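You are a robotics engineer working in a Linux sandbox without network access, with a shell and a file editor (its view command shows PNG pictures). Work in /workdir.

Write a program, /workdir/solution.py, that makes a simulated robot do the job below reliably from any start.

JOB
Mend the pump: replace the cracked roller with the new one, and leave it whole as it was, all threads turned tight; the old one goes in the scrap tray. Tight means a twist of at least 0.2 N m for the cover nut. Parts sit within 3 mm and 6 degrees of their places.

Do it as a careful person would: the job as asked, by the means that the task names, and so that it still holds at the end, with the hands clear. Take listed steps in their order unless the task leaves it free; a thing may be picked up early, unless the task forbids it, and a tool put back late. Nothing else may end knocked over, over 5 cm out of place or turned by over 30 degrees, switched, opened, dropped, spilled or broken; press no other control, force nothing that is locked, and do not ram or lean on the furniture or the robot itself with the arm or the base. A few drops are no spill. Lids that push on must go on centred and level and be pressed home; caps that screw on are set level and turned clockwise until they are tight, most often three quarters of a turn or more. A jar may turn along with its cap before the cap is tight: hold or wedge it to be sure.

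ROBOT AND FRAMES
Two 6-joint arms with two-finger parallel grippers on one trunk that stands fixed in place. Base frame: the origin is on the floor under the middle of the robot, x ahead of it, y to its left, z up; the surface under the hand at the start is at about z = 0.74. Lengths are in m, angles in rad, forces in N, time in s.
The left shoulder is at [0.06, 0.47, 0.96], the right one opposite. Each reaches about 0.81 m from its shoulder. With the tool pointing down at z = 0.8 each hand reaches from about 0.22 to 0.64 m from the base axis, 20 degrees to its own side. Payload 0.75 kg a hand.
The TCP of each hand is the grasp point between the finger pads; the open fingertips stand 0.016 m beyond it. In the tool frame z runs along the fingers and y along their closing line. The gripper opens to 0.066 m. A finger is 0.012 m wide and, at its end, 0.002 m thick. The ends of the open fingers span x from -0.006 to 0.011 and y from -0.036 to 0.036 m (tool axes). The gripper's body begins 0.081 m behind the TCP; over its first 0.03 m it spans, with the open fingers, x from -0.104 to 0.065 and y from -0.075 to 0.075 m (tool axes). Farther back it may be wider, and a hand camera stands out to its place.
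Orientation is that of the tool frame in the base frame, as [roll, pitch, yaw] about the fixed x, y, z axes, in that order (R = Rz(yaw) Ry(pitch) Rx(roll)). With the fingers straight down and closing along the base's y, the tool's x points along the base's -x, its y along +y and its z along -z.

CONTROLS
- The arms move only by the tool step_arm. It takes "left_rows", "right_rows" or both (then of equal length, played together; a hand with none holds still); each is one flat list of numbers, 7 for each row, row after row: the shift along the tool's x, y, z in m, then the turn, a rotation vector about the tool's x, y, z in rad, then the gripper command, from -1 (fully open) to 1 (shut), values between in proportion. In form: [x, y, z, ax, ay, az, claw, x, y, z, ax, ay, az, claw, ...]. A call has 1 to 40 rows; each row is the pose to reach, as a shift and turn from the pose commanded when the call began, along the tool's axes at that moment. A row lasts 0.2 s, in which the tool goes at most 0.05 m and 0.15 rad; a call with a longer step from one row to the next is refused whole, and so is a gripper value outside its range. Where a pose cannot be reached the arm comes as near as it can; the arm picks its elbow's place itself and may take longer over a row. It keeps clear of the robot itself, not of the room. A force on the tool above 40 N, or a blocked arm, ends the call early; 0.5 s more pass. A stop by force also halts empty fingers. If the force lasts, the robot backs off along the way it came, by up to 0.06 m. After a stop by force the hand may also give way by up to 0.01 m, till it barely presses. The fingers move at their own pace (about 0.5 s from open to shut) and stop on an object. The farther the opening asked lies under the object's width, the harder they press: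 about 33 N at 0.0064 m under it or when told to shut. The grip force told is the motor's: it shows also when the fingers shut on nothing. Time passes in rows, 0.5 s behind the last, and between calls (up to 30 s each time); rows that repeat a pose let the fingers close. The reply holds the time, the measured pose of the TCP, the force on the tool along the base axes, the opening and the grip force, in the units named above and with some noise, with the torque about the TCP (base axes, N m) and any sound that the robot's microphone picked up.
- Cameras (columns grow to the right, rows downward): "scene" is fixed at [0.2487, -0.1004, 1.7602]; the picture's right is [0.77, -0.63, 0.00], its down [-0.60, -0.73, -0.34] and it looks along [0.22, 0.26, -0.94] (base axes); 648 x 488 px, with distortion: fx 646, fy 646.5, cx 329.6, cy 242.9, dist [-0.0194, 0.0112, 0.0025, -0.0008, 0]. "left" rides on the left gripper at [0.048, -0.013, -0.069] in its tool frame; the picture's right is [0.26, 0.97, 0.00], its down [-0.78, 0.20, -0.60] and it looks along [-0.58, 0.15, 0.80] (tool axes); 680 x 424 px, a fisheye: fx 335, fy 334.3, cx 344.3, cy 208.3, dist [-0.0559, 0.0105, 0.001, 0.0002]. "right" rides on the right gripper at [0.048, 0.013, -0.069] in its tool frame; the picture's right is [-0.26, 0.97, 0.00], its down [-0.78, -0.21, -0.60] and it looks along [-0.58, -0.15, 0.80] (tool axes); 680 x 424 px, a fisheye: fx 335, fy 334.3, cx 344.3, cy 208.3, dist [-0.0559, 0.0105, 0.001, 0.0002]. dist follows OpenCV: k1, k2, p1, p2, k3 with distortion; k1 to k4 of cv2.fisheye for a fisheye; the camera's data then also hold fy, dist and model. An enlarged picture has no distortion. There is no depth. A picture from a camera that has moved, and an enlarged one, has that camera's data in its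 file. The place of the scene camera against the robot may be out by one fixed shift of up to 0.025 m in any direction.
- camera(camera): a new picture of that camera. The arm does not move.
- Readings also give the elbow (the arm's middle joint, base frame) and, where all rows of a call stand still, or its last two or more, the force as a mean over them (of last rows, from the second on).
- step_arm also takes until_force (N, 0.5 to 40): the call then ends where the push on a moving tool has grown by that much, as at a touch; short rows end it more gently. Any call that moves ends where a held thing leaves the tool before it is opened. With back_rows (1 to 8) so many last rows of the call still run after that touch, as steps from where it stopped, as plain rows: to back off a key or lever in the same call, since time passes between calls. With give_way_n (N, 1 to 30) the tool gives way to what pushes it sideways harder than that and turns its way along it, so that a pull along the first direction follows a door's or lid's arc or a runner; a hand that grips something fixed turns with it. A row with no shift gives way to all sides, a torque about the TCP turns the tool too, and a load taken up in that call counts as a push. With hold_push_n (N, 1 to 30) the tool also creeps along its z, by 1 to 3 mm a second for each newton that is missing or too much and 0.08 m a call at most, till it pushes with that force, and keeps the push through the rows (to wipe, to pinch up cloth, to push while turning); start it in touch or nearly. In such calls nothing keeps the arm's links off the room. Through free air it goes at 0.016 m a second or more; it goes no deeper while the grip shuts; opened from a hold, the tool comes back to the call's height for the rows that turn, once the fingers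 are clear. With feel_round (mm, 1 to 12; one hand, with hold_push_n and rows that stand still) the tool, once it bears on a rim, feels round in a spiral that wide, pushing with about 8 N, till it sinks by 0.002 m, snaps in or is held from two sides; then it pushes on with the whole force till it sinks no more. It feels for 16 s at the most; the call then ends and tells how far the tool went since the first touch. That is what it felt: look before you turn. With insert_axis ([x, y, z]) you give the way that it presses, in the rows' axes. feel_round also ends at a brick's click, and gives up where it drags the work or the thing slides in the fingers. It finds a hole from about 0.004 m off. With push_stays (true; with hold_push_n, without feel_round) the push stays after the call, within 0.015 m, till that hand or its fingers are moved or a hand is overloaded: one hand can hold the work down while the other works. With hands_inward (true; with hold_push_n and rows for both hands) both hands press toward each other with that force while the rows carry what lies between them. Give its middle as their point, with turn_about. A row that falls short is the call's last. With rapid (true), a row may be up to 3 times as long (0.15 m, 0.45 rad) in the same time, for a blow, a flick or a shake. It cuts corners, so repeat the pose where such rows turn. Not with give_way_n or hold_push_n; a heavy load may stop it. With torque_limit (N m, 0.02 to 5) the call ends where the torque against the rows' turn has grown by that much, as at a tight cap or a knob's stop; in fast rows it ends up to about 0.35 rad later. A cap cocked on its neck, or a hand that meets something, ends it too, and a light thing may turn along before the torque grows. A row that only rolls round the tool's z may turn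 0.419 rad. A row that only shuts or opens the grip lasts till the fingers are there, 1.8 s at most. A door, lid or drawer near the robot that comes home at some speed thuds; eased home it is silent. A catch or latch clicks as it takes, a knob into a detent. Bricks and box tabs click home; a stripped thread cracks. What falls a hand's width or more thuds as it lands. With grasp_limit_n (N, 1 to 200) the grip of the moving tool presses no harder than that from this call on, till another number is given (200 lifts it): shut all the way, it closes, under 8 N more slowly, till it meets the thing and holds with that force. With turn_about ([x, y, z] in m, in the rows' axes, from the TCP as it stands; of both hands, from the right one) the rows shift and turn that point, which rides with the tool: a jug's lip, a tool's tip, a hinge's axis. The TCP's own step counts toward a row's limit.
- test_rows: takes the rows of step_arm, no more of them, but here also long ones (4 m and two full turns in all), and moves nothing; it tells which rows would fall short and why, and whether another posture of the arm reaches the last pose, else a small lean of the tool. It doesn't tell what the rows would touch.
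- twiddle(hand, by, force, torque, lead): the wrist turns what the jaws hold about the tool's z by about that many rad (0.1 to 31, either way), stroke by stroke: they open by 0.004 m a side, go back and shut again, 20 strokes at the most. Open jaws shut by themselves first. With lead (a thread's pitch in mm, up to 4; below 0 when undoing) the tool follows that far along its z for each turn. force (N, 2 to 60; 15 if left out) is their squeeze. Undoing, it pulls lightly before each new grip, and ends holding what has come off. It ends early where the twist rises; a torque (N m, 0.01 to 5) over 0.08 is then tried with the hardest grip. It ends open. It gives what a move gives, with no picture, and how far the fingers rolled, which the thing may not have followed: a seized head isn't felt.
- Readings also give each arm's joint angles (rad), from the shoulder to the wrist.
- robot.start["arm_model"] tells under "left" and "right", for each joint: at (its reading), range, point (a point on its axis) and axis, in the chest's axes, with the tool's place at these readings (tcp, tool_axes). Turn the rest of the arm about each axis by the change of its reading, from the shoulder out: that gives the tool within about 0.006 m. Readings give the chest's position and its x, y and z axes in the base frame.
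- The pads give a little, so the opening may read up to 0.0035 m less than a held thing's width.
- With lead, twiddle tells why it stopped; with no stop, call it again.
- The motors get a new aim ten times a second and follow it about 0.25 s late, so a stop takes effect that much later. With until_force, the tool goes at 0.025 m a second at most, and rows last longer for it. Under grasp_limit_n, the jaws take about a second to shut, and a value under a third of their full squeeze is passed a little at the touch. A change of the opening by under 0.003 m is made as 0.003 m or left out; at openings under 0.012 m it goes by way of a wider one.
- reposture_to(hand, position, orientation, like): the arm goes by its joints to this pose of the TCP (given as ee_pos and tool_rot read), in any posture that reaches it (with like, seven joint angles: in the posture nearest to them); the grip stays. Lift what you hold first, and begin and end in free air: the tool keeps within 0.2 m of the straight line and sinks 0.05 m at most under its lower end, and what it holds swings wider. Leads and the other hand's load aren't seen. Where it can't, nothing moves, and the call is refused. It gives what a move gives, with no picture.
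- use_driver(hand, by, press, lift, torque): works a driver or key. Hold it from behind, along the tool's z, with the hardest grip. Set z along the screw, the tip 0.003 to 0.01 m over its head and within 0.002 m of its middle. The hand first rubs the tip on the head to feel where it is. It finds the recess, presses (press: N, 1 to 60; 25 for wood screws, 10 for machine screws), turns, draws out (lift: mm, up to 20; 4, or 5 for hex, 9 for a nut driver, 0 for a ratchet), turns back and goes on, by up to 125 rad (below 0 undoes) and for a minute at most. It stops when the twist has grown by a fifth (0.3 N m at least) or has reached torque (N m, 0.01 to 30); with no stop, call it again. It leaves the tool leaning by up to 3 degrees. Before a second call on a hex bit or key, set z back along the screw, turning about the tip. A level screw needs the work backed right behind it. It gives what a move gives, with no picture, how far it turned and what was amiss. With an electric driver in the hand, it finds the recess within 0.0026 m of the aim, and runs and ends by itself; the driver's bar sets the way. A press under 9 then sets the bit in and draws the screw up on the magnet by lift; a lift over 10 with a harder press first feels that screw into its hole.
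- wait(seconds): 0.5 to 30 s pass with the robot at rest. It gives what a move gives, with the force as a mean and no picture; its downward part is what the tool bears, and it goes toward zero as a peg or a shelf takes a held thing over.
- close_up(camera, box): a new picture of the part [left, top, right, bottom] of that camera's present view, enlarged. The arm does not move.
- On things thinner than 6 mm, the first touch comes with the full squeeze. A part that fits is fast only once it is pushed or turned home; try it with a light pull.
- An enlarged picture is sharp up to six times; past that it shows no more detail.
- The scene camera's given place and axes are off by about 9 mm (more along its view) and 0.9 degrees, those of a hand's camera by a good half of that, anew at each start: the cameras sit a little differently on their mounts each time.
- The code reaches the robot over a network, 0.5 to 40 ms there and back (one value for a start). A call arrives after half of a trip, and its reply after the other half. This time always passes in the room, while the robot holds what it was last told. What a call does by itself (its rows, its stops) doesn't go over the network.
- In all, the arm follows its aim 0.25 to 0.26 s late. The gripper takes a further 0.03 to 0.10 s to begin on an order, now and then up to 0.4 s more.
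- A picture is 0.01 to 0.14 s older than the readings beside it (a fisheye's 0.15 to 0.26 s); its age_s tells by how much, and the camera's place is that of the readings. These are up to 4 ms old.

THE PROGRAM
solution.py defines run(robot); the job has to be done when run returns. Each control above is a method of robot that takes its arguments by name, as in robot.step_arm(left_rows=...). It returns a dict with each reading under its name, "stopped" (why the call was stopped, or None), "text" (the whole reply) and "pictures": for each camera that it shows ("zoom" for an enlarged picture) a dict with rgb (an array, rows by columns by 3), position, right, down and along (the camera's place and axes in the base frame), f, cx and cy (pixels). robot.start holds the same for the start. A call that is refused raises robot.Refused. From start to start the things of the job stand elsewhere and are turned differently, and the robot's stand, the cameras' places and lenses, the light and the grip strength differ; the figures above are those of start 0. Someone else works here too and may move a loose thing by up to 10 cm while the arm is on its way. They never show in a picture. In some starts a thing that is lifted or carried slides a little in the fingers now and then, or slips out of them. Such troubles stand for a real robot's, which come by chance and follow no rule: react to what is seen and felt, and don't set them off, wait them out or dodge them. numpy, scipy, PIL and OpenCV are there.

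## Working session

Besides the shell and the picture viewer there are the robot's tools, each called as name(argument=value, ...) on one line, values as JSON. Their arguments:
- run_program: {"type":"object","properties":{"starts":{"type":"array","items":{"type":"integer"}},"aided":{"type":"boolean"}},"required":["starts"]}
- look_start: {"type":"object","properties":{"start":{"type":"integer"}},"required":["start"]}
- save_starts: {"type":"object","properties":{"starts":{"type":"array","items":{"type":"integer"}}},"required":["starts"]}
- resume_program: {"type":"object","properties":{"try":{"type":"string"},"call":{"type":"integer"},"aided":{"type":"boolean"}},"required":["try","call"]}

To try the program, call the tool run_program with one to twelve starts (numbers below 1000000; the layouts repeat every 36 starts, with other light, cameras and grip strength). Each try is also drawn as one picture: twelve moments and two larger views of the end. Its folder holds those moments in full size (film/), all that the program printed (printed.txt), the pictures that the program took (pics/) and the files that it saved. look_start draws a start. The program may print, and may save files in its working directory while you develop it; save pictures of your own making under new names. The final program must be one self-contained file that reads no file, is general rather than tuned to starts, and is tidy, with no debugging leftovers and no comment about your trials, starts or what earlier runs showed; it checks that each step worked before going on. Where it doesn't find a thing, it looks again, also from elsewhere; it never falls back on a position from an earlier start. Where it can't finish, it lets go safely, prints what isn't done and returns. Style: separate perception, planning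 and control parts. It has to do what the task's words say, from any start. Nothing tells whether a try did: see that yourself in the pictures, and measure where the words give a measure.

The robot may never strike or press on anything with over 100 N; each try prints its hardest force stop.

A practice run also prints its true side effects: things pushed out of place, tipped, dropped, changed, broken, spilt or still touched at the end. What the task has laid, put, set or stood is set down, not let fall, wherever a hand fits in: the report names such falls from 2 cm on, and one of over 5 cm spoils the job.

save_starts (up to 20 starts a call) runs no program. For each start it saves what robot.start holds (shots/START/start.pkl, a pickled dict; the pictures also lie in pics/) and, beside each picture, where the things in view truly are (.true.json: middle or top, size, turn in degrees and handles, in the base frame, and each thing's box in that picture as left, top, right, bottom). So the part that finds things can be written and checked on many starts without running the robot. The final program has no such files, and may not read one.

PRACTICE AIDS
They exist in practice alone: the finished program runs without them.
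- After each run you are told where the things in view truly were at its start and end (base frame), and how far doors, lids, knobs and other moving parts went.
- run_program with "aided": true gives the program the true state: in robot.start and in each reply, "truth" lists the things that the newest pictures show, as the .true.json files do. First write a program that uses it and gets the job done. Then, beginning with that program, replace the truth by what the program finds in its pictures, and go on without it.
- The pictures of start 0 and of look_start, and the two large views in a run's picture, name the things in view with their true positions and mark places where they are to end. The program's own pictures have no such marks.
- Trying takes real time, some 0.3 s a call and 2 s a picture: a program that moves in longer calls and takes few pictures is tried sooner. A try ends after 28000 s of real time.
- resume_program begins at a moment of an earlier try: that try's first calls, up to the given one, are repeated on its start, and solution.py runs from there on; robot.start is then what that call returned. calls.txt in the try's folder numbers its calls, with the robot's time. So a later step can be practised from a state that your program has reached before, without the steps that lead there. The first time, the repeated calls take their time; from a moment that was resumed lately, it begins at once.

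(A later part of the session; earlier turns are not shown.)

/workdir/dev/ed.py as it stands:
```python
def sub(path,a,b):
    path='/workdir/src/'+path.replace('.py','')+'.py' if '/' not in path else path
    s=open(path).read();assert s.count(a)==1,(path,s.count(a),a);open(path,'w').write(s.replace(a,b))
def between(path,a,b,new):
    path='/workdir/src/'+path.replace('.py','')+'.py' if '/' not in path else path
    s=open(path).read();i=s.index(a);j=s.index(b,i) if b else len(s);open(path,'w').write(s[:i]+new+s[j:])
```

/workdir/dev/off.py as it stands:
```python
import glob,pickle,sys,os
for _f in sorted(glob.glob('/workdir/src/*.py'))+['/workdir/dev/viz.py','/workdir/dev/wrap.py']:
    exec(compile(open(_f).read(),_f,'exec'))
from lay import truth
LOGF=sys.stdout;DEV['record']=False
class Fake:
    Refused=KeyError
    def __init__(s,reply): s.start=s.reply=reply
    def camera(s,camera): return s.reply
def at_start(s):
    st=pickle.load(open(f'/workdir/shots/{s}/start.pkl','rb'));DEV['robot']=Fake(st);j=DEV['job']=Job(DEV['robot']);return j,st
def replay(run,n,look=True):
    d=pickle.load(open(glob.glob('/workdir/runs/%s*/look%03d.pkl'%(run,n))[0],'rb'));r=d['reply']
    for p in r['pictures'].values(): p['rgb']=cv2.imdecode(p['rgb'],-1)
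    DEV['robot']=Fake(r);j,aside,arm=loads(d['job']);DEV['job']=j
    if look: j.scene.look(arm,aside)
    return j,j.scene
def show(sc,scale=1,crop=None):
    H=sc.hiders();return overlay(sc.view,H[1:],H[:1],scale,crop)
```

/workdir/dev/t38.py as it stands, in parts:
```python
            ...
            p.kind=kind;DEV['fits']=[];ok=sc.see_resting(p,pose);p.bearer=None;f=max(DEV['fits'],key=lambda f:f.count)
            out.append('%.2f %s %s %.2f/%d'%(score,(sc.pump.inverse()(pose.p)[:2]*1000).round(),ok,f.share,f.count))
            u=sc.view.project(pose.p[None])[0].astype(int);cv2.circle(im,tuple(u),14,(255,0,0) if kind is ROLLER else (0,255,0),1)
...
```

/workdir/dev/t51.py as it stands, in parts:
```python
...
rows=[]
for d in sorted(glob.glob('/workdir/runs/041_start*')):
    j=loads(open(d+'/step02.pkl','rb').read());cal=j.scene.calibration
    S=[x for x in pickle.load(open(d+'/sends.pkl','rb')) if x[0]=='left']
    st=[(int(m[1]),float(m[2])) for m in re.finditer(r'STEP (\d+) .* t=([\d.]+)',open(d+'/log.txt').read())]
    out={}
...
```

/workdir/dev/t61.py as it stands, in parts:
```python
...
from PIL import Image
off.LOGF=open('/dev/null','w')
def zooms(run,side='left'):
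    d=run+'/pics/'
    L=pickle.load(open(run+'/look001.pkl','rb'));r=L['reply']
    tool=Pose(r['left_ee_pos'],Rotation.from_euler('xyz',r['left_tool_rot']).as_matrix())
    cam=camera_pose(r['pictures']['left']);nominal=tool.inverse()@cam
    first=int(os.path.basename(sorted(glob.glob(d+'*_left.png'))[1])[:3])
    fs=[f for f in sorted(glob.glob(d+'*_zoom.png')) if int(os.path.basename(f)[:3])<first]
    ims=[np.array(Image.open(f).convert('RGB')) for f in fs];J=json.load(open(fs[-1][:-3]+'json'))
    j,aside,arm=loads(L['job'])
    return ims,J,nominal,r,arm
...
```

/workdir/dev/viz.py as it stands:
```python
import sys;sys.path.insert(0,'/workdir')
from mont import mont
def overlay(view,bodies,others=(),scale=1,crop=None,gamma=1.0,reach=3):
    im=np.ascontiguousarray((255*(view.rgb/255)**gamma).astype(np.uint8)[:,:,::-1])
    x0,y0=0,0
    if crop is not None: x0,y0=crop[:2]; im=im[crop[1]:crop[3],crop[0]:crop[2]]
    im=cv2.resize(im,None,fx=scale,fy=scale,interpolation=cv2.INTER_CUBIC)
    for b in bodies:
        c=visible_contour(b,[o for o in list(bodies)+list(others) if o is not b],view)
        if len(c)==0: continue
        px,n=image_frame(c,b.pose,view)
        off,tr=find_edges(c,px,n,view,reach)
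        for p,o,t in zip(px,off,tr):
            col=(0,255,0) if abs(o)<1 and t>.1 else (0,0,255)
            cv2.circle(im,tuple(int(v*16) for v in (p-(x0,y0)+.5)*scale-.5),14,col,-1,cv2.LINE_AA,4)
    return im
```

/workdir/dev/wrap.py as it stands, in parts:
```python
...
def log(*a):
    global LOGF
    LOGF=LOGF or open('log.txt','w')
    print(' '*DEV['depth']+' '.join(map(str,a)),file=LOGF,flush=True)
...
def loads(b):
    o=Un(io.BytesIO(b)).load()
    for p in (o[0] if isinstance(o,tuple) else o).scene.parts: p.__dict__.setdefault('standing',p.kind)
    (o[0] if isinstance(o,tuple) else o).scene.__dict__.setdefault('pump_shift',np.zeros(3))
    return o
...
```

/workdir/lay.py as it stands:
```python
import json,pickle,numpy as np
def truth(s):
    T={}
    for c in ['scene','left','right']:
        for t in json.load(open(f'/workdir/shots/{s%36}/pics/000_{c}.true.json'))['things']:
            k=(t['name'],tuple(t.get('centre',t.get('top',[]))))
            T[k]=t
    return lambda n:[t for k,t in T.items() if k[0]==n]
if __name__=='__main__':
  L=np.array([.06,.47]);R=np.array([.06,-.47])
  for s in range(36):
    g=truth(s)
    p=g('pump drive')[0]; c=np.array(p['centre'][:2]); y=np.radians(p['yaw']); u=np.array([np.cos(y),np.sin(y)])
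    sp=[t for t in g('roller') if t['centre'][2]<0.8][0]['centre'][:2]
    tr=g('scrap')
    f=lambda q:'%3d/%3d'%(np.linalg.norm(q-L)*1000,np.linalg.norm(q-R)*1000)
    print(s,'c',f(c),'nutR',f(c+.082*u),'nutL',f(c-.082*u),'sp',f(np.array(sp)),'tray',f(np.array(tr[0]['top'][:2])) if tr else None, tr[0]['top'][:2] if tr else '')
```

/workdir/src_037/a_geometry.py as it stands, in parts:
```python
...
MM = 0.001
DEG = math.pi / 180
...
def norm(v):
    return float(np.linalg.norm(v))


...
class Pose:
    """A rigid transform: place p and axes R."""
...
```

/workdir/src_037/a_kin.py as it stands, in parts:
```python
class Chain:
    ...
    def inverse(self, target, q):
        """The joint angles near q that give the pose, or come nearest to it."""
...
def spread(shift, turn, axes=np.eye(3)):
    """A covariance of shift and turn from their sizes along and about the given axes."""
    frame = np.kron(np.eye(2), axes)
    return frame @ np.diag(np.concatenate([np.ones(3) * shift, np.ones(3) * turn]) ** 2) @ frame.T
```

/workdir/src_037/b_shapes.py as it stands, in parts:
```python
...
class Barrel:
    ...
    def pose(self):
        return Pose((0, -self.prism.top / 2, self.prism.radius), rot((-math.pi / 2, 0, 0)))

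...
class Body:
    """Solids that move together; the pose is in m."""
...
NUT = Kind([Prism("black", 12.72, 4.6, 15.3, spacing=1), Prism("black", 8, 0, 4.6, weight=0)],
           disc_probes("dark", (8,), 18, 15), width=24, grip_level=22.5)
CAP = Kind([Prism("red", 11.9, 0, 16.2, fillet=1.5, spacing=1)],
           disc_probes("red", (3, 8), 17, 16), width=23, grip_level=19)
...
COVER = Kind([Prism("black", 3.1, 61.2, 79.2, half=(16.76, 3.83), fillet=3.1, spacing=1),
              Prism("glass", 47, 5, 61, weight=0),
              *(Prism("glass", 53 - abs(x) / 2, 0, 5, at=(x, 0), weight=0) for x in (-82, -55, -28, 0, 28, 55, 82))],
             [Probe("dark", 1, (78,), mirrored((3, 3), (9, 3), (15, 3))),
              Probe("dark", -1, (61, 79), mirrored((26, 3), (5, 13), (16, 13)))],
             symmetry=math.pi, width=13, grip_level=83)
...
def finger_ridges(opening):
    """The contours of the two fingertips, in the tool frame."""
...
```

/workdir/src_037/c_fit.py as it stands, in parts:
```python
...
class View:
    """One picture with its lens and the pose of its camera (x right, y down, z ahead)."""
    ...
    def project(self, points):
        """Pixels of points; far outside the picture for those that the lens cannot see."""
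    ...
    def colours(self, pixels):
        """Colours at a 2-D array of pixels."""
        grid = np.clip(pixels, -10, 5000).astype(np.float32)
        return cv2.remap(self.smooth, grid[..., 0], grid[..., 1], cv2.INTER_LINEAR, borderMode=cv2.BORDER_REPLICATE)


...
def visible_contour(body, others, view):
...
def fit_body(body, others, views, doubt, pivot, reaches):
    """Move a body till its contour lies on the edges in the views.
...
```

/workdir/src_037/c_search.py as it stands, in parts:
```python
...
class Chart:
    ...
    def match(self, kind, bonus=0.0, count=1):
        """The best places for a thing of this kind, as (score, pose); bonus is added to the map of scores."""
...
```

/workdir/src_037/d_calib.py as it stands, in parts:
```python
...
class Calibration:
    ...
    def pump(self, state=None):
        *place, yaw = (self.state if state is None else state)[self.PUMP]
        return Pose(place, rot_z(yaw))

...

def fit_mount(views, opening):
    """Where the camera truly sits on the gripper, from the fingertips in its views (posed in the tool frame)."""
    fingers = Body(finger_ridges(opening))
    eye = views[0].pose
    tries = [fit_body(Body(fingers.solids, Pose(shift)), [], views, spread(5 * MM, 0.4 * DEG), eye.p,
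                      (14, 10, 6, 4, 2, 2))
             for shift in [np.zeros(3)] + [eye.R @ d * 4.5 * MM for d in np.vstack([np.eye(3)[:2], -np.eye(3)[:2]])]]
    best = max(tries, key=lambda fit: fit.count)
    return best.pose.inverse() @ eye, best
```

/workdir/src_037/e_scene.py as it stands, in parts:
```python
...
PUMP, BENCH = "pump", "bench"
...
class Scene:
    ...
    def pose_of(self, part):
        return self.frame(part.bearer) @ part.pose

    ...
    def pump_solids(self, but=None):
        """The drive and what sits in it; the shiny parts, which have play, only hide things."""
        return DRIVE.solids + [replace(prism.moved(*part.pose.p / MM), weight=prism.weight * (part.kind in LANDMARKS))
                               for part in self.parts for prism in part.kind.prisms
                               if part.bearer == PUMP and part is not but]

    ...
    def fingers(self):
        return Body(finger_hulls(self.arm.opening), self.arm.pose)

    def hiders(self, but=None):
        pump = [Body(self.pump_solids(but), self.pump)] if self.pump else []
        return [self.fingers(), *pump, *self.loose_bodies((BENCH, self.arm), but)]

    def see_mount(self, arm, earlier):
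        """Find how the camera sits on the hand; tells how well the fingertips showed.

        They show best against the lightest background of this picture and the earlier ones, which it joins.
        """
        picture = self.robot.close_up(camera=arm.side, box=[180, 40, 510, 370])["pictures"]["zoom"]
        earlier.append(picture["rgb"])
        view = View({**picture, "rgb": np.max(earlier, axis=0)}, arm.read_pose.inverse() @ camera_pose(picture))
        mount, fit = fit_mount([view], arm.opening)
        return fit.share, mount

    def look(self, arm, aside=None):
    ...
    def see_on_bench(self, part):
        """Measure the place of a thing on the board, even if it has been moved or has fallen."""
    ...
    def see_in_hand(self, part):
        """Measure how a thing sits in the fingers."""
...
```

View /workdir/m.png

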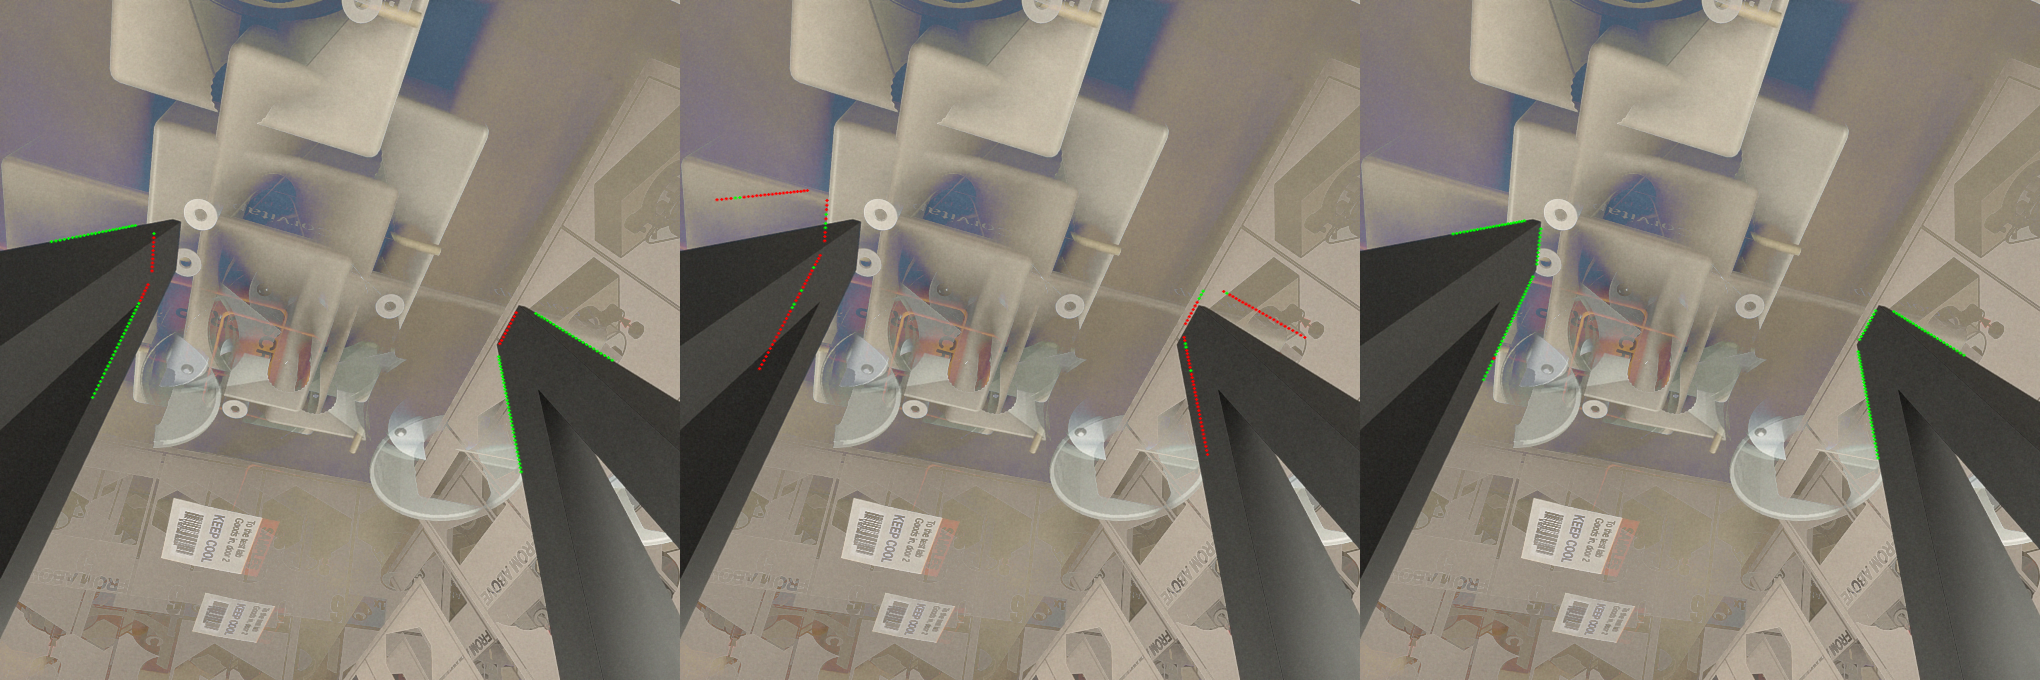

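```bash
cd /workdir/dev; python3 - <<'E'
from ed import *
between('d_calib','def fit_mount',None,'''def fit_mount(view, opening):
    """Where the camera truly sits on the gripper, from the fingertips in its view (posed in the tool frame).

    The fit begins at the shift that has the dark fingers stand out best all along their contour.
    """
    ridges, eye = finger_ridges(opening), view.pose
    contour, steps = visible_contour(Body(ridges), [], view)[::2], np.arange(-18, 19) * MM
    shifts = np.stack(np.meshgrid(steps, steps, steps[::2]), axis=-1).reshape(-1, 1, 3) @ eye.R.T
    inner, outer = (view.colours(view.project(contour.points + shifts + side * MM * contour.normals)).sum(axis=2)
                    for side in (-1, 1))
    contrast = np.minimum((outer - inner) / (outer + inner + 25), 0.3).mean(axis=1)
    fit = fit_body(Body(ridges, Pose(shifts[contrast.argmax(), 0])), [], [view], spread(5 * MM, 0.4 * DEG), eye.p,
                   (8, 6, 4, 2, 2))
    return fit.share, fit.pose.inverse() @ eye
''')
sub('e_scene','''        mount, fit = fit_mount([view], arm.opening)
        return fit.share, mount
''','''        return fit_mount(view, arm.opening)
''')
E
cat > t62.py <<'E'
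from t61 import *
import time
for run in sorted(glob.glob('/workdir/runs/0[234]*_start*')):
    if not os.path.exists(run+'/look001.pkl') or int(run.split('/')[-1][:3]) not in (25,26,36,37,41): continue
    try: ims,J,nominal,r,arm=zooms(run)
    except Exception as e: print(run,repr(e));continue
    old=arm.calibration.mounts['left'];o=[]
    for n in (1,2):
        t=time.time();sh,m=fit_mount(View({**J,'rgb':np.max(ims[:n],axis=0)},nominal),.066)
        o.append('%.2f %s %s'%(sh,(m.p-old.p)*1000,(m((0,0,.1))-old((0,0,.1)))*1000))
    print(run[-12:],len(ims),(old.p-nominal.p)*1000,'|',' | '.join(o),'%.1fs'%(time.time()-t),flush=True)
E
timeout 550 python3 t62.py
```

```text
/025_start37 1 [-8.7  2.3  8.8] | 1.00 [-0.1 -0.   0.1] [-0.1  0.   0.1] | 1.00 [-0.1 -0.   0.1] [-0.1  0.   0.1] 0.4s
/025_start38 1 [-1.5  0.3  0.3] | 1.00 [-0.1  0.   0.1] [-0.1  0.   0.2] | 1.00 [-0.1  0.   0.1] [-0.1  0.   0.2] 0.4s
/025_start41 1 [-4.1  0.5 -3.8] | 1.00 [ 0.1  0.  -0.2] [ 0.1 -0.  -0.2] | 1.00 [ 0.1  0.  -0.2] [ 0.1 -0.  -0.2] 0.4s
/025_start42 1 [ 2.5 -5.   0.3] | 0.97 [ 0. -0.  0.] [-0. -0. -0.] | 0.97 [ 0. -0.  0.] [-0. -0. -0.] 0.4s
/025_start44 1 [-3.6  2.1  0.4] | 0.93 [ 0.   0.1 -0. ] [ 0.  0. -0.] | 0.93 [ 0.   0.1 -0. ] [ 0.  0. -0.] 0.5s
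/025_start47 1 [-2.1  1.7  0. ] | 0.96 [ 0.1  0.  -0.1] [ 0.1 -0.  -0.2] | 0.96 [ 0.1  0.  -0.1] [ 0.1 -0.  -0.2] 0.4s
/025_start54 1 [-0.4 -1.2  6.8] | 1.00 [ 0.1 -0.  -0.1] [ 0.1 -0.  -0.1] | 1.00 [ 0.1 -0.  -0.1] [ 0.1 -0.  -0.1] 0.4s
/025_start60 1 [-3.3 -2.9  0.2] | 0.99 [ 0. -0.  0.] [-0.  0.  0.] | 0.99 [ 0. -0.  0.] [-0.  0.  0.] 0.5s
/025_start62 1 [-8.9  1.1  7.6] | 1.00 [-0. -0. -0.] [0. 0. 0.] | 1.00 [-0. -0. -0.] [0. 0. 0.] 0.4s
/025_start64 1 [-4.4  3.  -3.4] | 1.00 [-0.1  0.  -0. ] [ 0. -0.  0.] | 1.00 [-0.1  0.  -0. ] [ 0. -0.  0.] 0.4s
/025_start70 1 [-4.3 -0.1  4.3] | 0.97 [-0.  -0.   0.2] [-0.1  0.   0.1] | 0.97 [-0.  -0.   0.2] [-0.1  0.   0.1] 0.4s
/025_start71 1 [3.3 5.8 3.8] | 1.00 [ 2.2 -4.  -8.6] [ 3.1 -3.1 -8.1] | 1.00 [ 2.2 -4.  -8.6] [ 3.1 -3.1 -8.1] 0.5s
026_start100 2 [-4.6  0.8  0.6] | 0.99 [ 0.  -0.  -0.1] [ 0.1 -0.  -0.1] | 1.00 [ 0.  -0.1 -0.1] [ 0.1 -0.  -0.1] 0.4s
026_start101 2 [ 2.9 -0.2 -2. ] | 0.97 [-0.1  0.1 -0.1] [0. 0. 0.] | 1.00 [-0.  0. -0.] [ 0.  0. -0.] 0.4s
026_start107 2 [-1.9  2.6  6.8] | 0.99 [ 0.1  0.  -0.1] [ 0.1 -0.  -0.1] | 1.00 [ 0.1  0.  -0.1] [ 0.1 -0.  -0.1] 0.5s
/026_start78 2 [0.2 0.1 1.9] | 0.99 [-0.  -0.1 -0.2] [ 0.1 -0.  -0.1] | 0.99 [ 0.  -0.  -0.2] [ 0.1 -0.  -0.1] 0.4s
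/026_start80 2 [-2.7  1.7 -4.5] | 0.99 [-0.  0.  0.] [0. 0. 0.] | 1.00 [-0. -0. -0.] [ 0. -0.  0.] 0.4s
/026_start83 2 [-3.1 -2.1 -2.8] | 0.93 [ 0.  -0.  -0.1] [ 0.  -0.  -0.1] | 1.00 [ 0.  -0.  -0.2] [ 0.1 -0.  -0.1] 0.4s
/026_start84 2 [2.1 1.7 3.9] | 1.00 [-0.   0.1  0. ] [-0.  0.  0.] | 1.00 [-0. -0. -0.] [ 0. -0.  0.] 0.4s
/026_start90 2 [3.7 5.2 1.4] | 1.00 [-0.1  0.1 -0. ] [0. 0. 0.] | 1.00 [-0.  0. -0.] [ 0.  0. -0.] 0.4s
/026_start91 2 [ 0.  -1.   2.5] | 0.99 [-0.1  0.  -0.1] [0. 0. 0.] | 1.00 [-0.1 -0.  -0. ] [0. 0. 0.] 0.5s
/026_start96 2 [-1.9  4.1  4.5] | 1.00 [ 0.1  0.1 -0.1] [ 0.1  0.  -0.1] | 1.00 [ 0.1  0.1 -0.1] [ 0.1 -0.  -0.1] 0.5s
/026_start98 2 [ 7.8 -3.1 -8.6] | 1.00 [-0.1 -0.   0.1] [-0.1  0.   0.2] | 1.00 [-0.1 -0.   0.1] [-0.1  0.   0.2] 0.4s
/026_start99 2 [ 4.1 -4.5 -4. ] | 1.00 [ 0.1  0.1 -0.1] [ 0.1 -0.  -0.1] | 1.00 [ 0.1 -0.  -0.1] [ 0.1 -0.  -0.2] 0.4s
/036_start44 2 [-3.7  2.   0.6] | 0.92 [-0.  0. -0.] [0. 0. 0.] | 1.00 [-0. -0. -0.] [0. 0. 0.] 0.4s
/036_start47 2 [-1.8  1.6  0.1] | 0.96 [-0.  -0.  -0.1] [ 0.  -0.  -0.1] | 0.99 [-0.  -0.1 -0.2] [ 0.1 -0.  -0.1] 0.4s
/036_start48 2 [1.1 0.9 1.6] | 1.00 [ 0.1  0.1 -0.1] [ 0.1 -0.  -0.1] | 1.00 [ 0.1  0.1 -0.1] [ 0.1 -0.  -0.2] 0.4s
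/036_start50 2 [-2.5  2.   6.1] | 1.00 [ 0.1 -0.  -0.1] [ 0.1 -0.  -0.1] | 1.00 [ 0.  -0.  -0.2] [ 0.1 -0.  -0.1] 0.4s
/036_start51 2 [-0.2  5.3 -2.7] | 0.98 [-0.   0.2 -0. ] [-0.  0.  0.] | 1.00 [-0.  0. -0.] [ 0.  0. -0.] 0.4s
/036_start60 2 [-3.1 -2.9  0.2] | 0.99 [-0.  0. -0.] [ 0. -0. -0.] | 1.00 [ 0. -0.  0.] [-0. -0.  0.] 0.4s
/036_start62 6 [-8.9  0.5  6.3] | 1.00 [-0.3  0.4  1.1] [-0.3  0.5  1.1] | 1.00 [-0.3  0.3  1.1] [-0.3  0.5  1.1] 0.4s
/036_start63 2 [ 2.4 -2.6 -2.4] | 0.94 [-0.   0.1 -0. ] [-0.  0.  0.] | 0.99 [-0.1  0.1 -0.1] [ 0.  0. -0.] 0.4s
/036_start64 2 [-4.5  3.  -3.3] | 1.00 [0.1 0.  0. ] [ 0. -0. -0.] | 1.00 [0.1 0.  0. ] [-0.  0. -0.] 0.4s
/036_start65 2 [ 1.4  0.4 -4.3] | 0.95 [ 0.1  0.  -0.1] [ 0.1 -0.  -0.2] | 1.00 [ 0.1  0.  -0.1] [ 0.1 -0.  -0.2] 0.4s
/036_start67 2 [-5.6 -0.1 -3.6] | 0.96 [ 0.1 -0.1 -0.1] [ 0.1 -0.  -0.2] | 1.00 [ 0.1 -0.1 -0.1] [ 0.1 -0.  -0.2] 0.4s
/036_start71 2 [ 5.4  2.2 -4.7] | 1.00 [0. 0. 0.] [-0.  0.  0.] | 1.00 [ 0. -0.  0.] [-0. -0. -0.] 0.4s
037_start114 2 [ 2.7  3.6 -4.3] | 0.97 [ 0.1 -0.1 -0.1] [ 0.1 -0.  -0.1] | 1.00 [ 0.  -0.1 -0.2] [ 0.1 -0.  -0.1] 0.4s
037_start116 2 [ 0.  -4.2  3.2] | 0.84 [-0.1  0.  -0. ] [ 0. -0.  0.] | 0.98 [-0.  -0.1  0. ] [-0. -0.  0.] 0.4s
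037_start119 2 [-7.9  1.3  6.3] | 0.93 [ 0.  -0.1  0.1] [-0.  0.  0.] | 1.00 [ 0. -0.  0.] [-0.  0. -0.] 0.4s
037_start120 2 [-4.2 -1.4  3.2] | 1.00 [ 0.1 -0.  -0.1] [ 0.1 -0.  -0.1] | 1.00 [ 0.1 -0.  -0.1] [ 0.1 -0.  -0.1] 0.4s
037_start126 2 [-5.5  4.6  4.5] | 0.91 [ 0.1 -0.1  0. ] [-0. -0. -0.] | 1.00 [ 0. -0.  0.] [-0.  0. -0.] 0.4s
037_start132 2 [-0.1  1.4  9.6] | 1.00 [0. 0. 0.] [-0.  0. -0.] | 1.00 [0. 0. 0.] [-0. -0. -0.] 0.4s
037_start134 2 [ 4.   0.4 -5.4] | 0.99 [ 0.1  0.  -0.2] [ 0.1 -0.  -0.2] | 1.00 [ 0.  -0.  -0.2] [ 0.1 -0.  -0.2] 0.4s
037_start136 2 [2.4 0.5 2.6] | 0.95 [ 0.  0. -0.] [ 0. -0. -0.] | 1.00 [-0. -0. -0.] [-0. -0.  0.] 0.4s
037_start137 2 [ 5.4 -1.3 -4.6] | 0.98 [-0.1 -0.  -0.1] [0. 0. 0.] | 1.00 [-0.1 -0.  -0.1] [ 0. -0.  0.] 0.4s
037_start143 5 [ 1.4 -9.8 -8.1] | 1.00 [-0.  -0.1  0.1] [-0.   0.   0.1] | 1.00 [-0.  -0.2  0. ] [-0. -0.  0.] 0.5s
/037_start50 2 [-2.6  2.   6. ] | 1.00 [ 0.1 -0.1 -0.1] [ 0.1 -0.  -0.1] | 1.00 [ 0.1 -0.1 -0.1] [ 0.1 -0.  -0.1] 0.4s
/037_start51 2 [-0.4  5.2 -2.9] | 0.98 [0.1 0.3 0. ] [-0.  0.  0.] | 1.00 [0.1 0.1 0. ] [-0.  0. -0.] 0.4s
041_start147 2 [-8.7  2.   2.3] | 0.96 [-0.  -0.1  0. ] [-0.  0.  0.] | 1.00 [ 0. -0.  0.] [-0.  0.  0.] 0.4s
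041_start148 2 [ 5.4 -2.3 -0.6] | 0.99 [-0. -0. -0.] [-0.  0.  0.] | 1.00 [-0. -0. -0.] [-0. -0.  0.] 0.4s
041_start151 2 [ 5.7 -2.8  1.7] | 0.97 [-0.   0.1  0.1] [-0.1  0.   0.1] | 1.00 [-0.1  0.1  0.1] [-0.1  0.   0.1] 0.4s
041_start153 2 [-3.8  3.9  0.4] | 0.96 [-0.1 -0.1  0.2] [-0.1  0.   0.2] | 1.00 [-0.1 -0.1  0.2] [-0.1  0.   0.2] 0.4s
041_start154 2 [ 4.5 -1.8  4.7] | 0.93 [ 0.1 -0.1  0.1] [-0.  0.  0.] | 1.00 [ 0.1 -0.   0.1] [-0.  0.  0.] 0.4s
041_start156 2 [-2.2  2.2  4.9] | 0.99 [-0.  -0.   0.2] [-0.1  0.   0.1] | 1.00 [-0.   0.   0.2] [-0.1  0.   0.1] 0.4s
041_start157 2 [-1.  -4.9 -1.4] | 0.93 [ 0.1 -0.   0.1] [-0.  0.  0.] | 1.00 [ 0.1 -0.1  0.1] [-0.  0. -0.] 0.4s
041_start159 2 [ 1.3  0.7 -2.1] | 0.96 [ 0.  -0.1 -0.1] [ 0.1 -0.  -0.1] | 1.00 [ 0.  -0.1 -0.2] [ 0.1 -0.  -0.1] 0.4s
041_start160 2 [-2.4  3.   6.9] | 0.98 [-0.  -0.1  0. ] [-0.  0.  0.] | 1.00 [-0.1 -0.1 -0. ] [0. 0. 0.] 0.4s
041_start161 6 [ 5.5 -0.6 -0.8] | 0.99 [ 1.7 -4.3 -6.4] [ 2.2 -2.8 -6.4] | 1.00 [ 1.7 -4.2 -6.5] [ 2.2 -2.8 -6.5] 0.5s
041_start164 2 [-0.7  1.5 -4.7] | 1.00 [ 0.1  0.  -0.2] [ 0.1 -0.  -0.2] | 1.00 [ 0.1 -0.  -0.2] [ 0.1 -0.  -0.2] 0.4s
041_start165 2 [ 1.4 -1.2 -1. ] | 1.00 [ 0. -0.  0.] [-0.  0.  0.] | 1.00 [ 0. -0.  0.] [-0.  0.  0.] 0.4s
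```

```bash
cd /workdir; sed -n '/STEP 9/,/STEP 10/p' runs/041_start156/log.txt | grep -v "v off\|v sink" | cut -c1-170 | head -90; grep twists runs/041_start153/log.txt
```

```text
STEP 9 fit the roller plate t=730.7
> take_from_bench roller plate t=731
 # look 52 False 3 0.13/20 d[-2.4  0.9  0. ] [0.  0.  0.2]
  . fit roller plate 0.98/212 d[ 3.1  6.4 -2. ] [0.1 0.1 0.4]
 = see_on_bench roller plate -> True TRUE [-249.   98.   -0.] y-49 t0 | est [-250.2   95.1   -2.6] y-50 t0.1
 # look 53 False 4 0.19/25 d[-15.3   3.   -0. ] [0.  0.  0.2]
  . fit roller plate 0.93/198 d[-0.1 -0.1 -2. ] [  0.    0.1 -10.7]
 = see_on_bench roller plate -> True TRUE [-249.   98.   -0.] y-49 t0 | est [-250.1   95.    -2.6] y-48 t0.1
 # look 54 False 2 0.00/0 d[0. 0. 0.] [0. 0. 0.]
  . fit roller plate 0.76/127 d[-0.9 -0.2 -2.3] [-0.  -0.  10.2]
 = see_on_bench roller plate -> True TRUE [-249.   98.   -0.] y-49 t0 | est [-250.3   94.1   -2.9] y-50 t0.0
 = hold roller plate -> None TRUE [-249.   98.   -0.] y-49 t0 | est [-250.3   94.1   -2.9] y-50 t0.0
> put_in_pump roller plate t=756
 # look 55 True 1 0.98/211 d[0.4 0.7 0.5] [0.  0.  0.1]
  . fit roller plate 0.83/87 d[ 0.4 -0.  -0.7] [ 0.3 -0.1  0.1]
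 = see_in_hand roller plate -> True TRUE [ -1.   0. 159.] y4 t1 | est [ -0.2   1.  159. ] y0 t1.0
 # look 56 True 1 0.98/212 d[-0.   0.3  0.4] [ 0.  0. -0.]
  . fit roller plate 0.80/82 d[ 0.1 -0.1 -0. ] [0.1 0.1 0. ]
 = see_in_hand roller plate -> True TRUE [ -1.   0. 154.] y4 t0 | est [ -0.3   0.5 154.3] y0 t0.4
 = lower roller plate . 0.1120 0.0060 -> False TRUE [  0.   0. 118.] y4 t1 | est [  1.3  -0.3 117.5] y0 t0.4
 > draw_off roller plate t=775
 # look 57 True 1 0.98/215 d[-0.1 -0.1  0.6] [-0.  -0.   0.1]
  . fit roller plate 0.80/84 d[ 0.1 -0.1  0.1] [0.  0.8 0. ]
 = see_in_hand roller plate -> True TRUE [ -0.  -1. 159.] y4 t1 | est [  0.2  -0.3 159.1] y0 t0.5
 = lower roller plate . 0.1120 0.0060 -> False TRUE [  0.   0. 118.] y4 t1 | est [  0.7  -0.1 117.5] y0 t0.7
 > draw_off roller plate t=800
 # look 58 True 1 0.98/216 d[-0.1 -0.2  0.3] [-0. -0. -0.]
  . fit roller plate 0.81/85 d[ 0.  0. -0.] [0.  0.2 0.1]
 = see_in_hand roller plate -> True TRUE [  1.  -1. 158.] y4 t1 | est [  0.8  -0.9 157.4] y0 t0.2
 = lower roller plate . 0.1120 0.0060 -> False TRUE [  0.   0. 118.] y3 t1 | est [  1.    0.2 117.4] y0 t0.5
 > draw_off roller plate t=820
 # look 59 True 1 0.98/215 d[ 0.1 -0.1  0.4] [-0. -0. -0.]
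  . fit roller plate 0.77/82 d[0.  0.1 0. ] [-0.2  0.8 -0.1]
 = see_in_hand roller plate -> True TRUE [  1.  -1. 159.] y4 t2 | est [  1.2  -0.7 158.4] y0 t0.8
 = lower roller plate . 0.1120 0.0060 -> False TRUE [  0.   0. 118.] y3 t1 | est [  1.   -0.2 117.1] y0 t0.3
 > draw_off roller plate t=852
 # look 60 True 1 0.98/211 d[ 0.  -0.2  0.3] [-0.  0. -0.]
  . fit roller plate 0.79/82 d[0.  0.1 0.1] [-0.   0.7  0. ]
 = see_in_hand roller plate -> True TRUE [  0.   0. 158.] y3 t1 | est [  0.6  -0.1 157.3] y0 t0.4
 = lower roller plate . 0.1120 0.0060 -> False TRUE [  0.   0. 118.] y3 t1 | est [  1.    0.2 117.4] y0 t0.4
 > draw_off roller plate t=876
 # look 61 True 1 0.98/212 d[ 0.3 -0.   0.6] [-0.  -0.   0.1]
  . fit roller plate 0.80/87 d[-0.   0.2 -0.1] [-0.2  0.3 -0.5]
 = see_in_hand roller plate -> True TRUE [  2.  -1. 158.] y4 t1 | est [  1.6  -0.4 157.1] y0 t0.4
 = lower roller plate . 0.1120 0.0060 -> False TRUE [  3.   1. 144.] y4 t1 | est [  3.3   1.4 142.8] y0 t0.5
 > draw_off roller plate t=889
MISHAP Mishap('the roller plate does not go on') t=891
> get_clear t=891
 > search t=892
  # look 62 True 1 0.89/144 d[2.8 0.7 0.4] [-0.  -0.   0.2]
 > park roller plate t=896
  = parking roller plate None -> [345. 333. 751.] TRUE [-128.  -54.  276.] y-15 t3 | est [-129.2  -55.   279.2] y-23 t2.1
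  > set_down roller plate [344.9 333.4 774.6] t=896
  # look 63 False 4 0.29/34 d[-5.1  4.1  0.1] [-0.  -0.  -4.4]
   . fit roller plate 0.99/219 d[ 0.7  0.5 -1.7] [0.  0.1 8. ]
  = see_on_bench roller plate -> True TRUE [-246.   86.   -0.] y-36 t0 | est [-247.9   80.7   -2. ] y-36 t0.1
STEP 9 fit the roller plate t=911.3
> take_from_bench roller plate t=911
 # look 64 False 4 0.34/23 d[-16.    3.2  -0.2] [ 0.   0.  -3.1]
  . fit roller plate 0.99/201 d[ 0.  -0.  -1.9] [  0.    0.1 -10.8]
 = see_on_bench roller plate -> True TRUE [-246.   86.   -0.] y-36 t0 | est [-247.9   80.7   -2.2] y-35 t0.1
 # look 65 False 2 0.00/0 d[0. 0. 0.] [0. 0. 0.]
  . fit roller plate 0.78/131 d[-1.  -0.1 -2.2] [ 0.1  0.1 -0.9]
 = see_on_bench roller plate -> True TRUE [-246.   86.   -0.] y-36 t0 | est [-248.2   79.8   -2.4] y-36 t0.1
 = hold roller plate -> None TRUE [-246.   86.    1.] y-36 t0 | est [-248.    79.6   -2.4] y-36 t0.1
> put_in_pump roller plate t=929
 # look 66 True 1 0.98/213 d[-1.9 -0.2  0.2] [ 0.  -0.  -0.2]
  . fit roller plate 0.87/98 d[ 0.2 -0.3  0.3] [ 0.1 -0.1  0.2]
 = see_in_hand roller plate -> True TRUE [ -0.   2. 165.] y0 t0 | est [  0.6   2.7 165.2] y0 t0.6
 # look 67 True 1 0.97/207 d[-0.7 -0.4  0.3] [-0.  0. -0.]
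  . fit roller plate 0.96/101 d[ 0.3 -0.1 -0.3] [ 0.3 -0.   0.4]
 = see_in_hand roller plate -> True TRUE [ -2.   1. 154.] y0 t0 | est [ -1.4   1.6 153.7] y0 t0.6
 = lower roller plate . 0.1120 0.0060 -> True TRUE [  0.   0. 112.] y0 t1 | est [  0.7  -0.2 112.2] y0 t0.2
 # look 68 True 1 0.99/253 d[-0.1 -0.1  0.2] [-0.  0. -0.]
 . fit roller plate 0.96/108 d[ 0.2 -0.   0.5] [ 0.2 -0.5 -0.6]
= offset_from_seat roller plate -> [0.1 0.3 0.5] TRUE [  0.   0. 112.] y0 t0 | est [ -0.   0. 112.] y0 t0.0
STEP 10 fit the shaft cap t=953.2
  twists idle 0.025 16 18 21 20 20 19 22 24 29 22 28 32 25 30 35 35
  twists idle 0.030 12 14 18 15 18 21 20 26 22 27 23 23 21 22 19 15 20 26
```

```bash
cd /workdir; for s in 159 164; do grep -B7 -A3 "pump does not show" runs/041_start$s/log.txt | cut -c1-170; echo; done
```

```text
 ~ settle 3s [-0.4 -0.5 -1.1] [-0.1  0.1  0. ]
   # look 86 True 1 0.69/142 d[ 0.2  0.4 -0.5] [ 0.  -0.1 -0.1]
   . fit right cover nut 0.86/56 d[-0.  -0.  -1.8] [-0.1  0.  -0. ]
  = offset_from_seat right cover nut -> [ 0.  -0.   3.2] TRUE [ 82.   1. 103.] y115 t0 | est [ 82.   0. 105.] y0 t0.0
 = nut_height right cover nut -> 0.0032 TRUE [ 82.   1. 103.] y115 t0 | est [ 82.    0.  103.2] y0 t0.0
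 ~ settle 5s [-0.8  0.4 -0.4] [ 0.5  0.3 -0.1]
   # look 87 False 2 0.64/132 d[ 1.  -0.9 -0.4] [ 0.1  0.1 -0.2]
MISHAP Mishap('the pump does not show') t=1181
> get_clear t=1181
 > search t=1183
  # look 88 True 1 0.96/338 d[-0.3 -1.7 -0.5] [-0.  0. -0.]

 = lower right cover nut . 0.1060 0.0060 -> True TRUE [ 82.  -1. 106.] y76 t0 | est [ 81.8  -0.2 106. ] y-109 t0.2
> run_down right cover nut t=901
   # look 74 True 1 0.91/127 d[-0.2  0.1 -0. ] [ 0.   0.  -0.2]
   . fit right cover nut 0.99/74 d[0.  0.2 0.2] [-0.1 -0.   0. ]
  = offset_from_seat right cover nut -> [-0.2 -0.   6.2] TRUE [ 82.  -1. 106.] y76 t0 | est [ 82.  -0. 106.] y0 t0.0
 = nut_height right cover nut -> 0.0060 TRUE [ 82.  -1. 106.] y76 t0 | est [ 82.  -0. 106.] y0 t0.0
   # look 75 False 2 0.68/138 d[ 0.5 -0.5 -0.4] [ 0.2  0.2 -0.3]
MISHAP Mishap('the pump does not show') t=926
> get_clear t=926
 > search t=928
  # look 76 True 1 0.93/356 d[ 0.6 -0.4  0. ] [-0.1  0.   0.1]
--
  = offset_from_seat right cover nut -> [-0.3 -0.2  4.1] TRUE [ 82.  -1. 103.] y-130 t0 | est [ 82.  -0. 105.] y0 t0.0
 = nut_height right cover nut -> 0.0041 TRUE [ 82.  -1. 103.] y-130 t0 | est [ 82.   -0.  104.1] y0 t0.0
   # look 80 True 1 0.78/154 d[ 0.5 -0.2 -0.3] [ 0.   0.  -0.1]
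   . fit right cover nut 0.91/64 d[-0.1  0.2 -1.6] [ 0.  -0.1 -0. ]
  = offset_from_seat right cover nut -> [-0.2 -0.1  2.6] TRUE [ 82.  -1. 102.] y129 t0 | est [ 82.    0.  104.1] y0 t0.0
 = nut_height right cover nut -> 0.0026 TRUE [ 82.  -1. 102.] y129 t0 | est [ 82.    0.  102.6] y0 t0.0
   # look 81 False 2 0.65/131 d[ 0.5 -1.1 -0.4] [ 0.2  0.2 -0.1]
MISHAP Mishap('the pump does not show') t=1028
> get_clear t=1028
 > search t=1030
  # look 82 True 1 0.94/360 d[ 1.  -0.8  0. ] [-0.1 -0.   0.1]
```

```bash
cd /workdir/dev; cat > t63.py <<'E'
import off
from off import *
off.LOGF=open('/dev/null','w')
out=[]
for run,n in (('041_start159',87),('041_start164',81)):
    j,sc=replay(run,n)
    f=max(DEV['fits'],key=lambda f:f.count);print(f.share,f.count)
    nut=sc.nuts[1]
    out.append(overlay(sc.view,[Body(sc.pump_solids(nut),f.pose)],[sc.fingers(),Body(nut.kind.solids,f.pose@nut.pose)],1.5,gamma=.7))
top=np.hstack(out);out=[]
for run,n in (('041_start156',56),('041_start156',54)):
    j,sc=replay(run,n);p=sc.plate
    if p.bearer==BENCH: sc.see_on_bench(p)
    else: sc.see_in_hand(p)
    out.append(overlay(sc.view,[Body(p.kind.solids,sc.pose_of(p))],sc.hiders(p),3,crop=(170,90,510,302),gamma=.8))
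cv2.imwrite('/workdir/m.png',np.vstack([top,np.hstack(out)]))
E
python3 t63.py
```

```text
0.6439024390243903 132
0.6485148514851485 131
```

View /workdir/m.png

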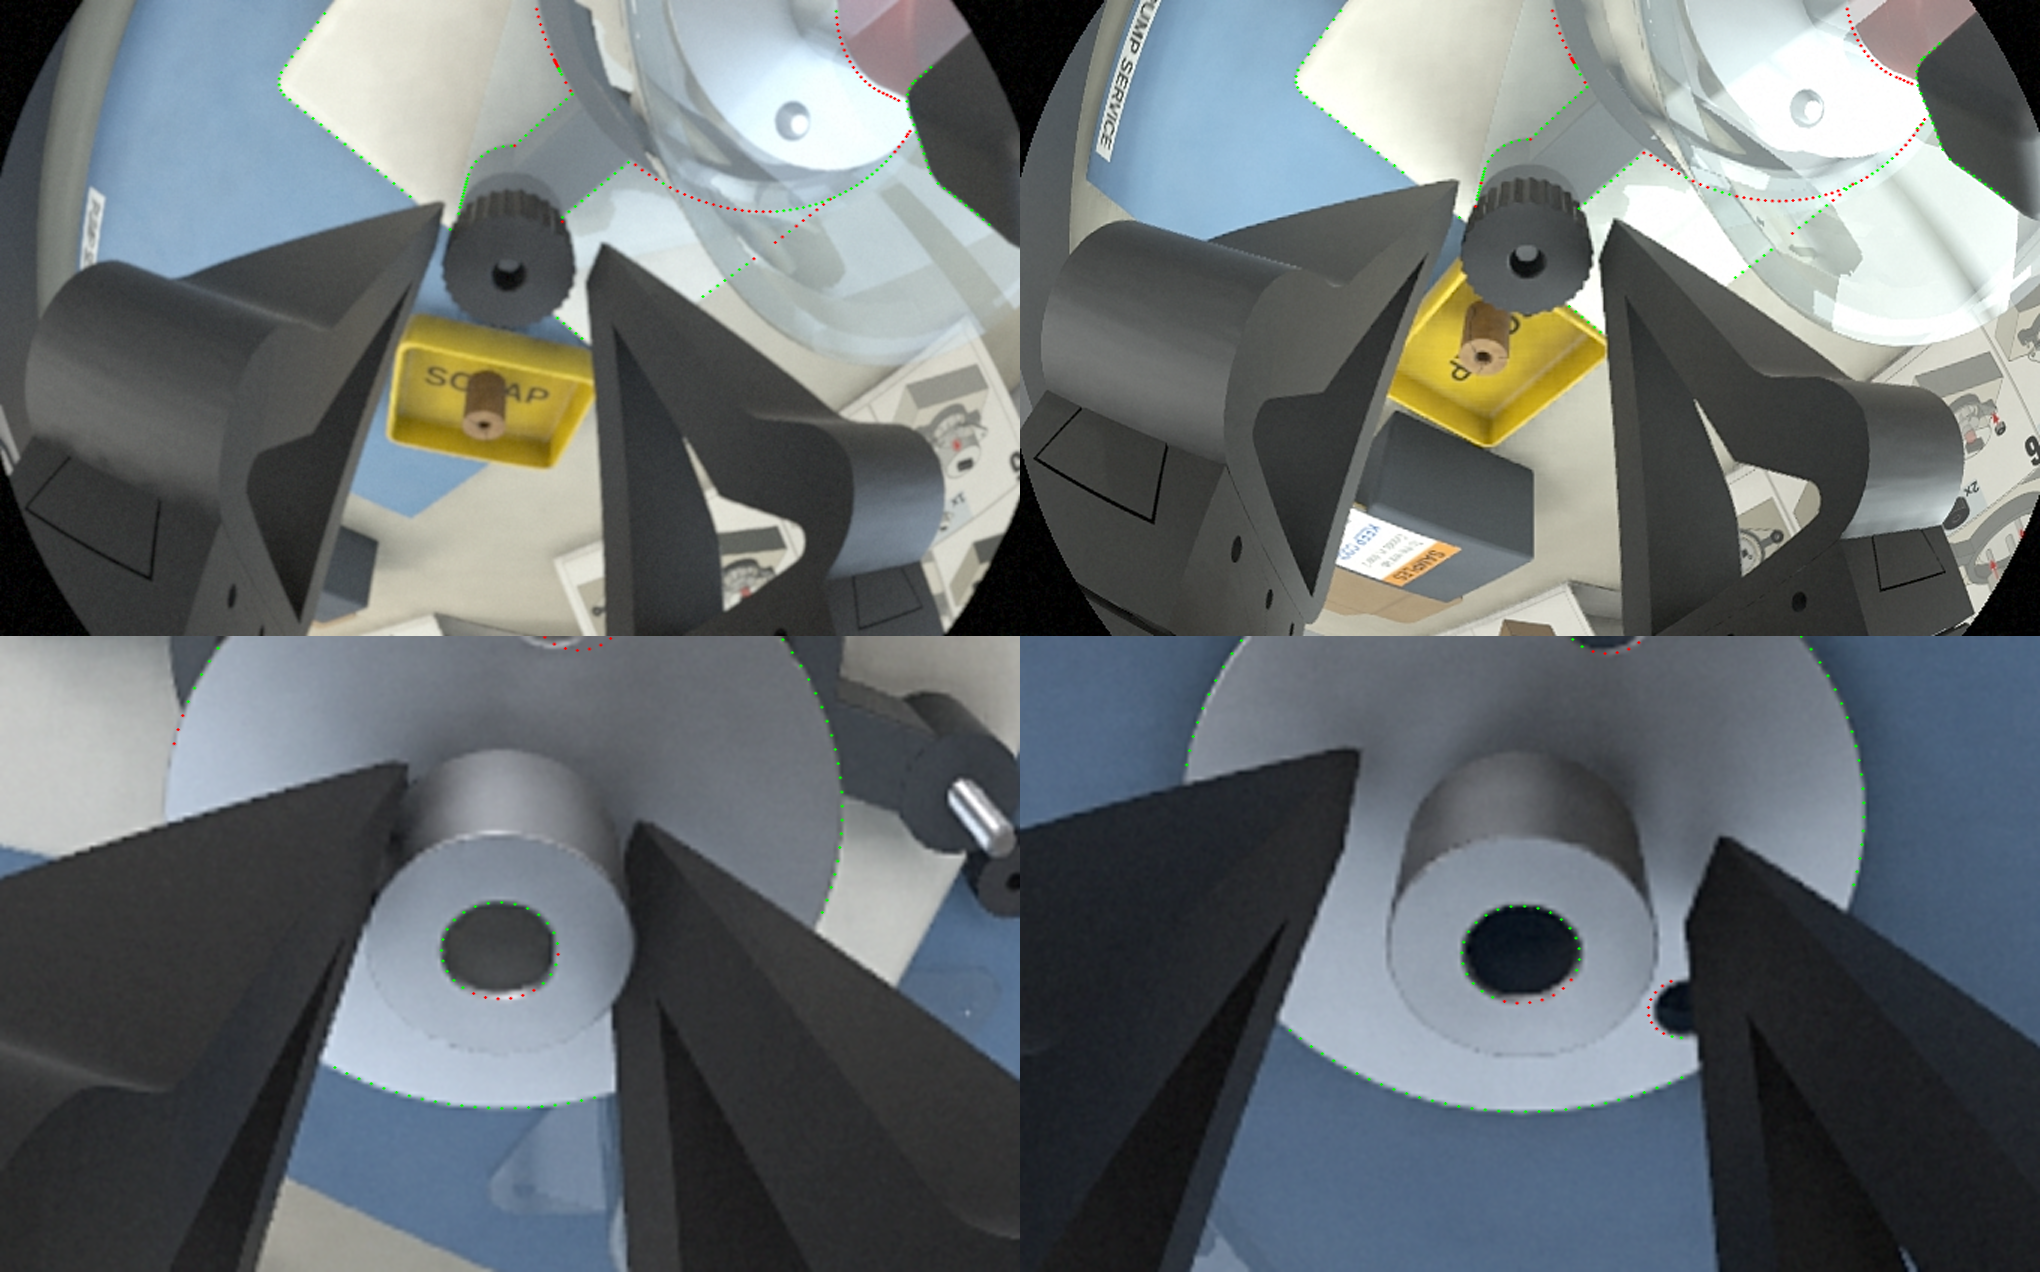

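```bash
cd /workdir/dev; cat > t63.py <<'E'
import off
from off import *
off.LOGF=open('/dev/null','w')
out=[]
for run,n in (('041_start156',54),('041_start156',55),('041_start156',56),('041_start156',67)):
    j,sc=replay(run,n);p=sc.plate
    if p.bearer==BENCH: sc.see_on_bench(p)
    else: sc.see_in_hand(p)
    out.append(overlay(sc.view,[Body(p.kind.solids,sc.pose_of(p))],sc.hiders(p),3,crop=(200,30,480,260),gamma=.8))
cv2.imwrite('/workdir/m.png',np.vstack([np.hstack(out[:2]),np.hstack(out[2:])]))
E
python3 t63.py
cat > t64.py <<'E'
import off,re
from off import *
off.LOGF=open('/dev/null','w')
rows=[]
for d in sorted(glob.glob('/workdir/runs/041_start*')):
    step=0;L=[]
    for l in open(d+'/log.txt'):
        m=re.match(r'STEP (\d+)',l)
        if m: step=int(m[1])
        m=re.match(r' *# look (\d+) ',l)
        if m and step in (2,3,12,13,15): L.append((step,int(m[1])))
    for step,n in L[::2]:
        r=[]
        for lm in ((NUT,COVER,CAP),(NUT,CAP)):
            off.LANDMARKS=lm
            j,sc=replay(d.split('/')[-1],n,look=False)
            D=pickle.load(open(d+'/look%03d.pkl'%n,'rb'));_,aside,arm=loads(D['job'])
            j,sc=replay(d.split('/')[-1],n)
            f=DEV['fits'][0] if DEV['fits'] else None
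            r+=[f.share,f.count,*(sc.pump.inverse()@f.pose).p*0,*f.pose((0.082*(1 if step in(2,13) else -1),0,.11))*1000] if f else [0]*8
        rows.append((step,*r))
R=np.array(rows);np.save('/tmp/r64.npy',R)
np.set_printoptions(precision=2)
for s in (2,3,12,13,15):
    X=R[(R[:,0]==s)&(R[:,2]>60)];print(s,len(X),'with',np.percentile(X[:,1],[0,5,25,50]),'without',np.percentile(X[:,9],[0,5,25,50]),'count',np.percentile(X[:,10],[0,5,50]),'shift',np.percentile(np.linalg.norm(X[:,6:9]-X[:,14:17],axis=1),[50,95,100]))
E
timeout 570 python3 t64.py
```

```text
2 63 with [0.76 0.79 0.87 0.89] without [0.76 0.79 0.87 0.89] count [ 70.  112.3 139. ] shift [0.   0.14 0.28]
3 59 with [0.82 0.85 0.87 0.9 ] without [0.83 0.85 0.88 0.91] count [ 76.  239.3 269. ] shift [0.04 0.13 0.25]
12 49 with [0.79 0.83 0.86 0.9 ] without [0.79 0.84 0.89 0.93] count [100.  104.8 190. ] shift [0.01 0.41 0.56]
13 53 with [0.64 0.7  0.79 0.86] without [0.78 0.81 0.86 0.88] count [ 92.  103.8 150. ] shift [0.   0.71 0.78]
15 16 with [0.8  0.8  0.83 0.89] without [0.85 0.88 0.92 0.94] count [249.  264.  353.5] shift [0.17 0.39 0.41]
```

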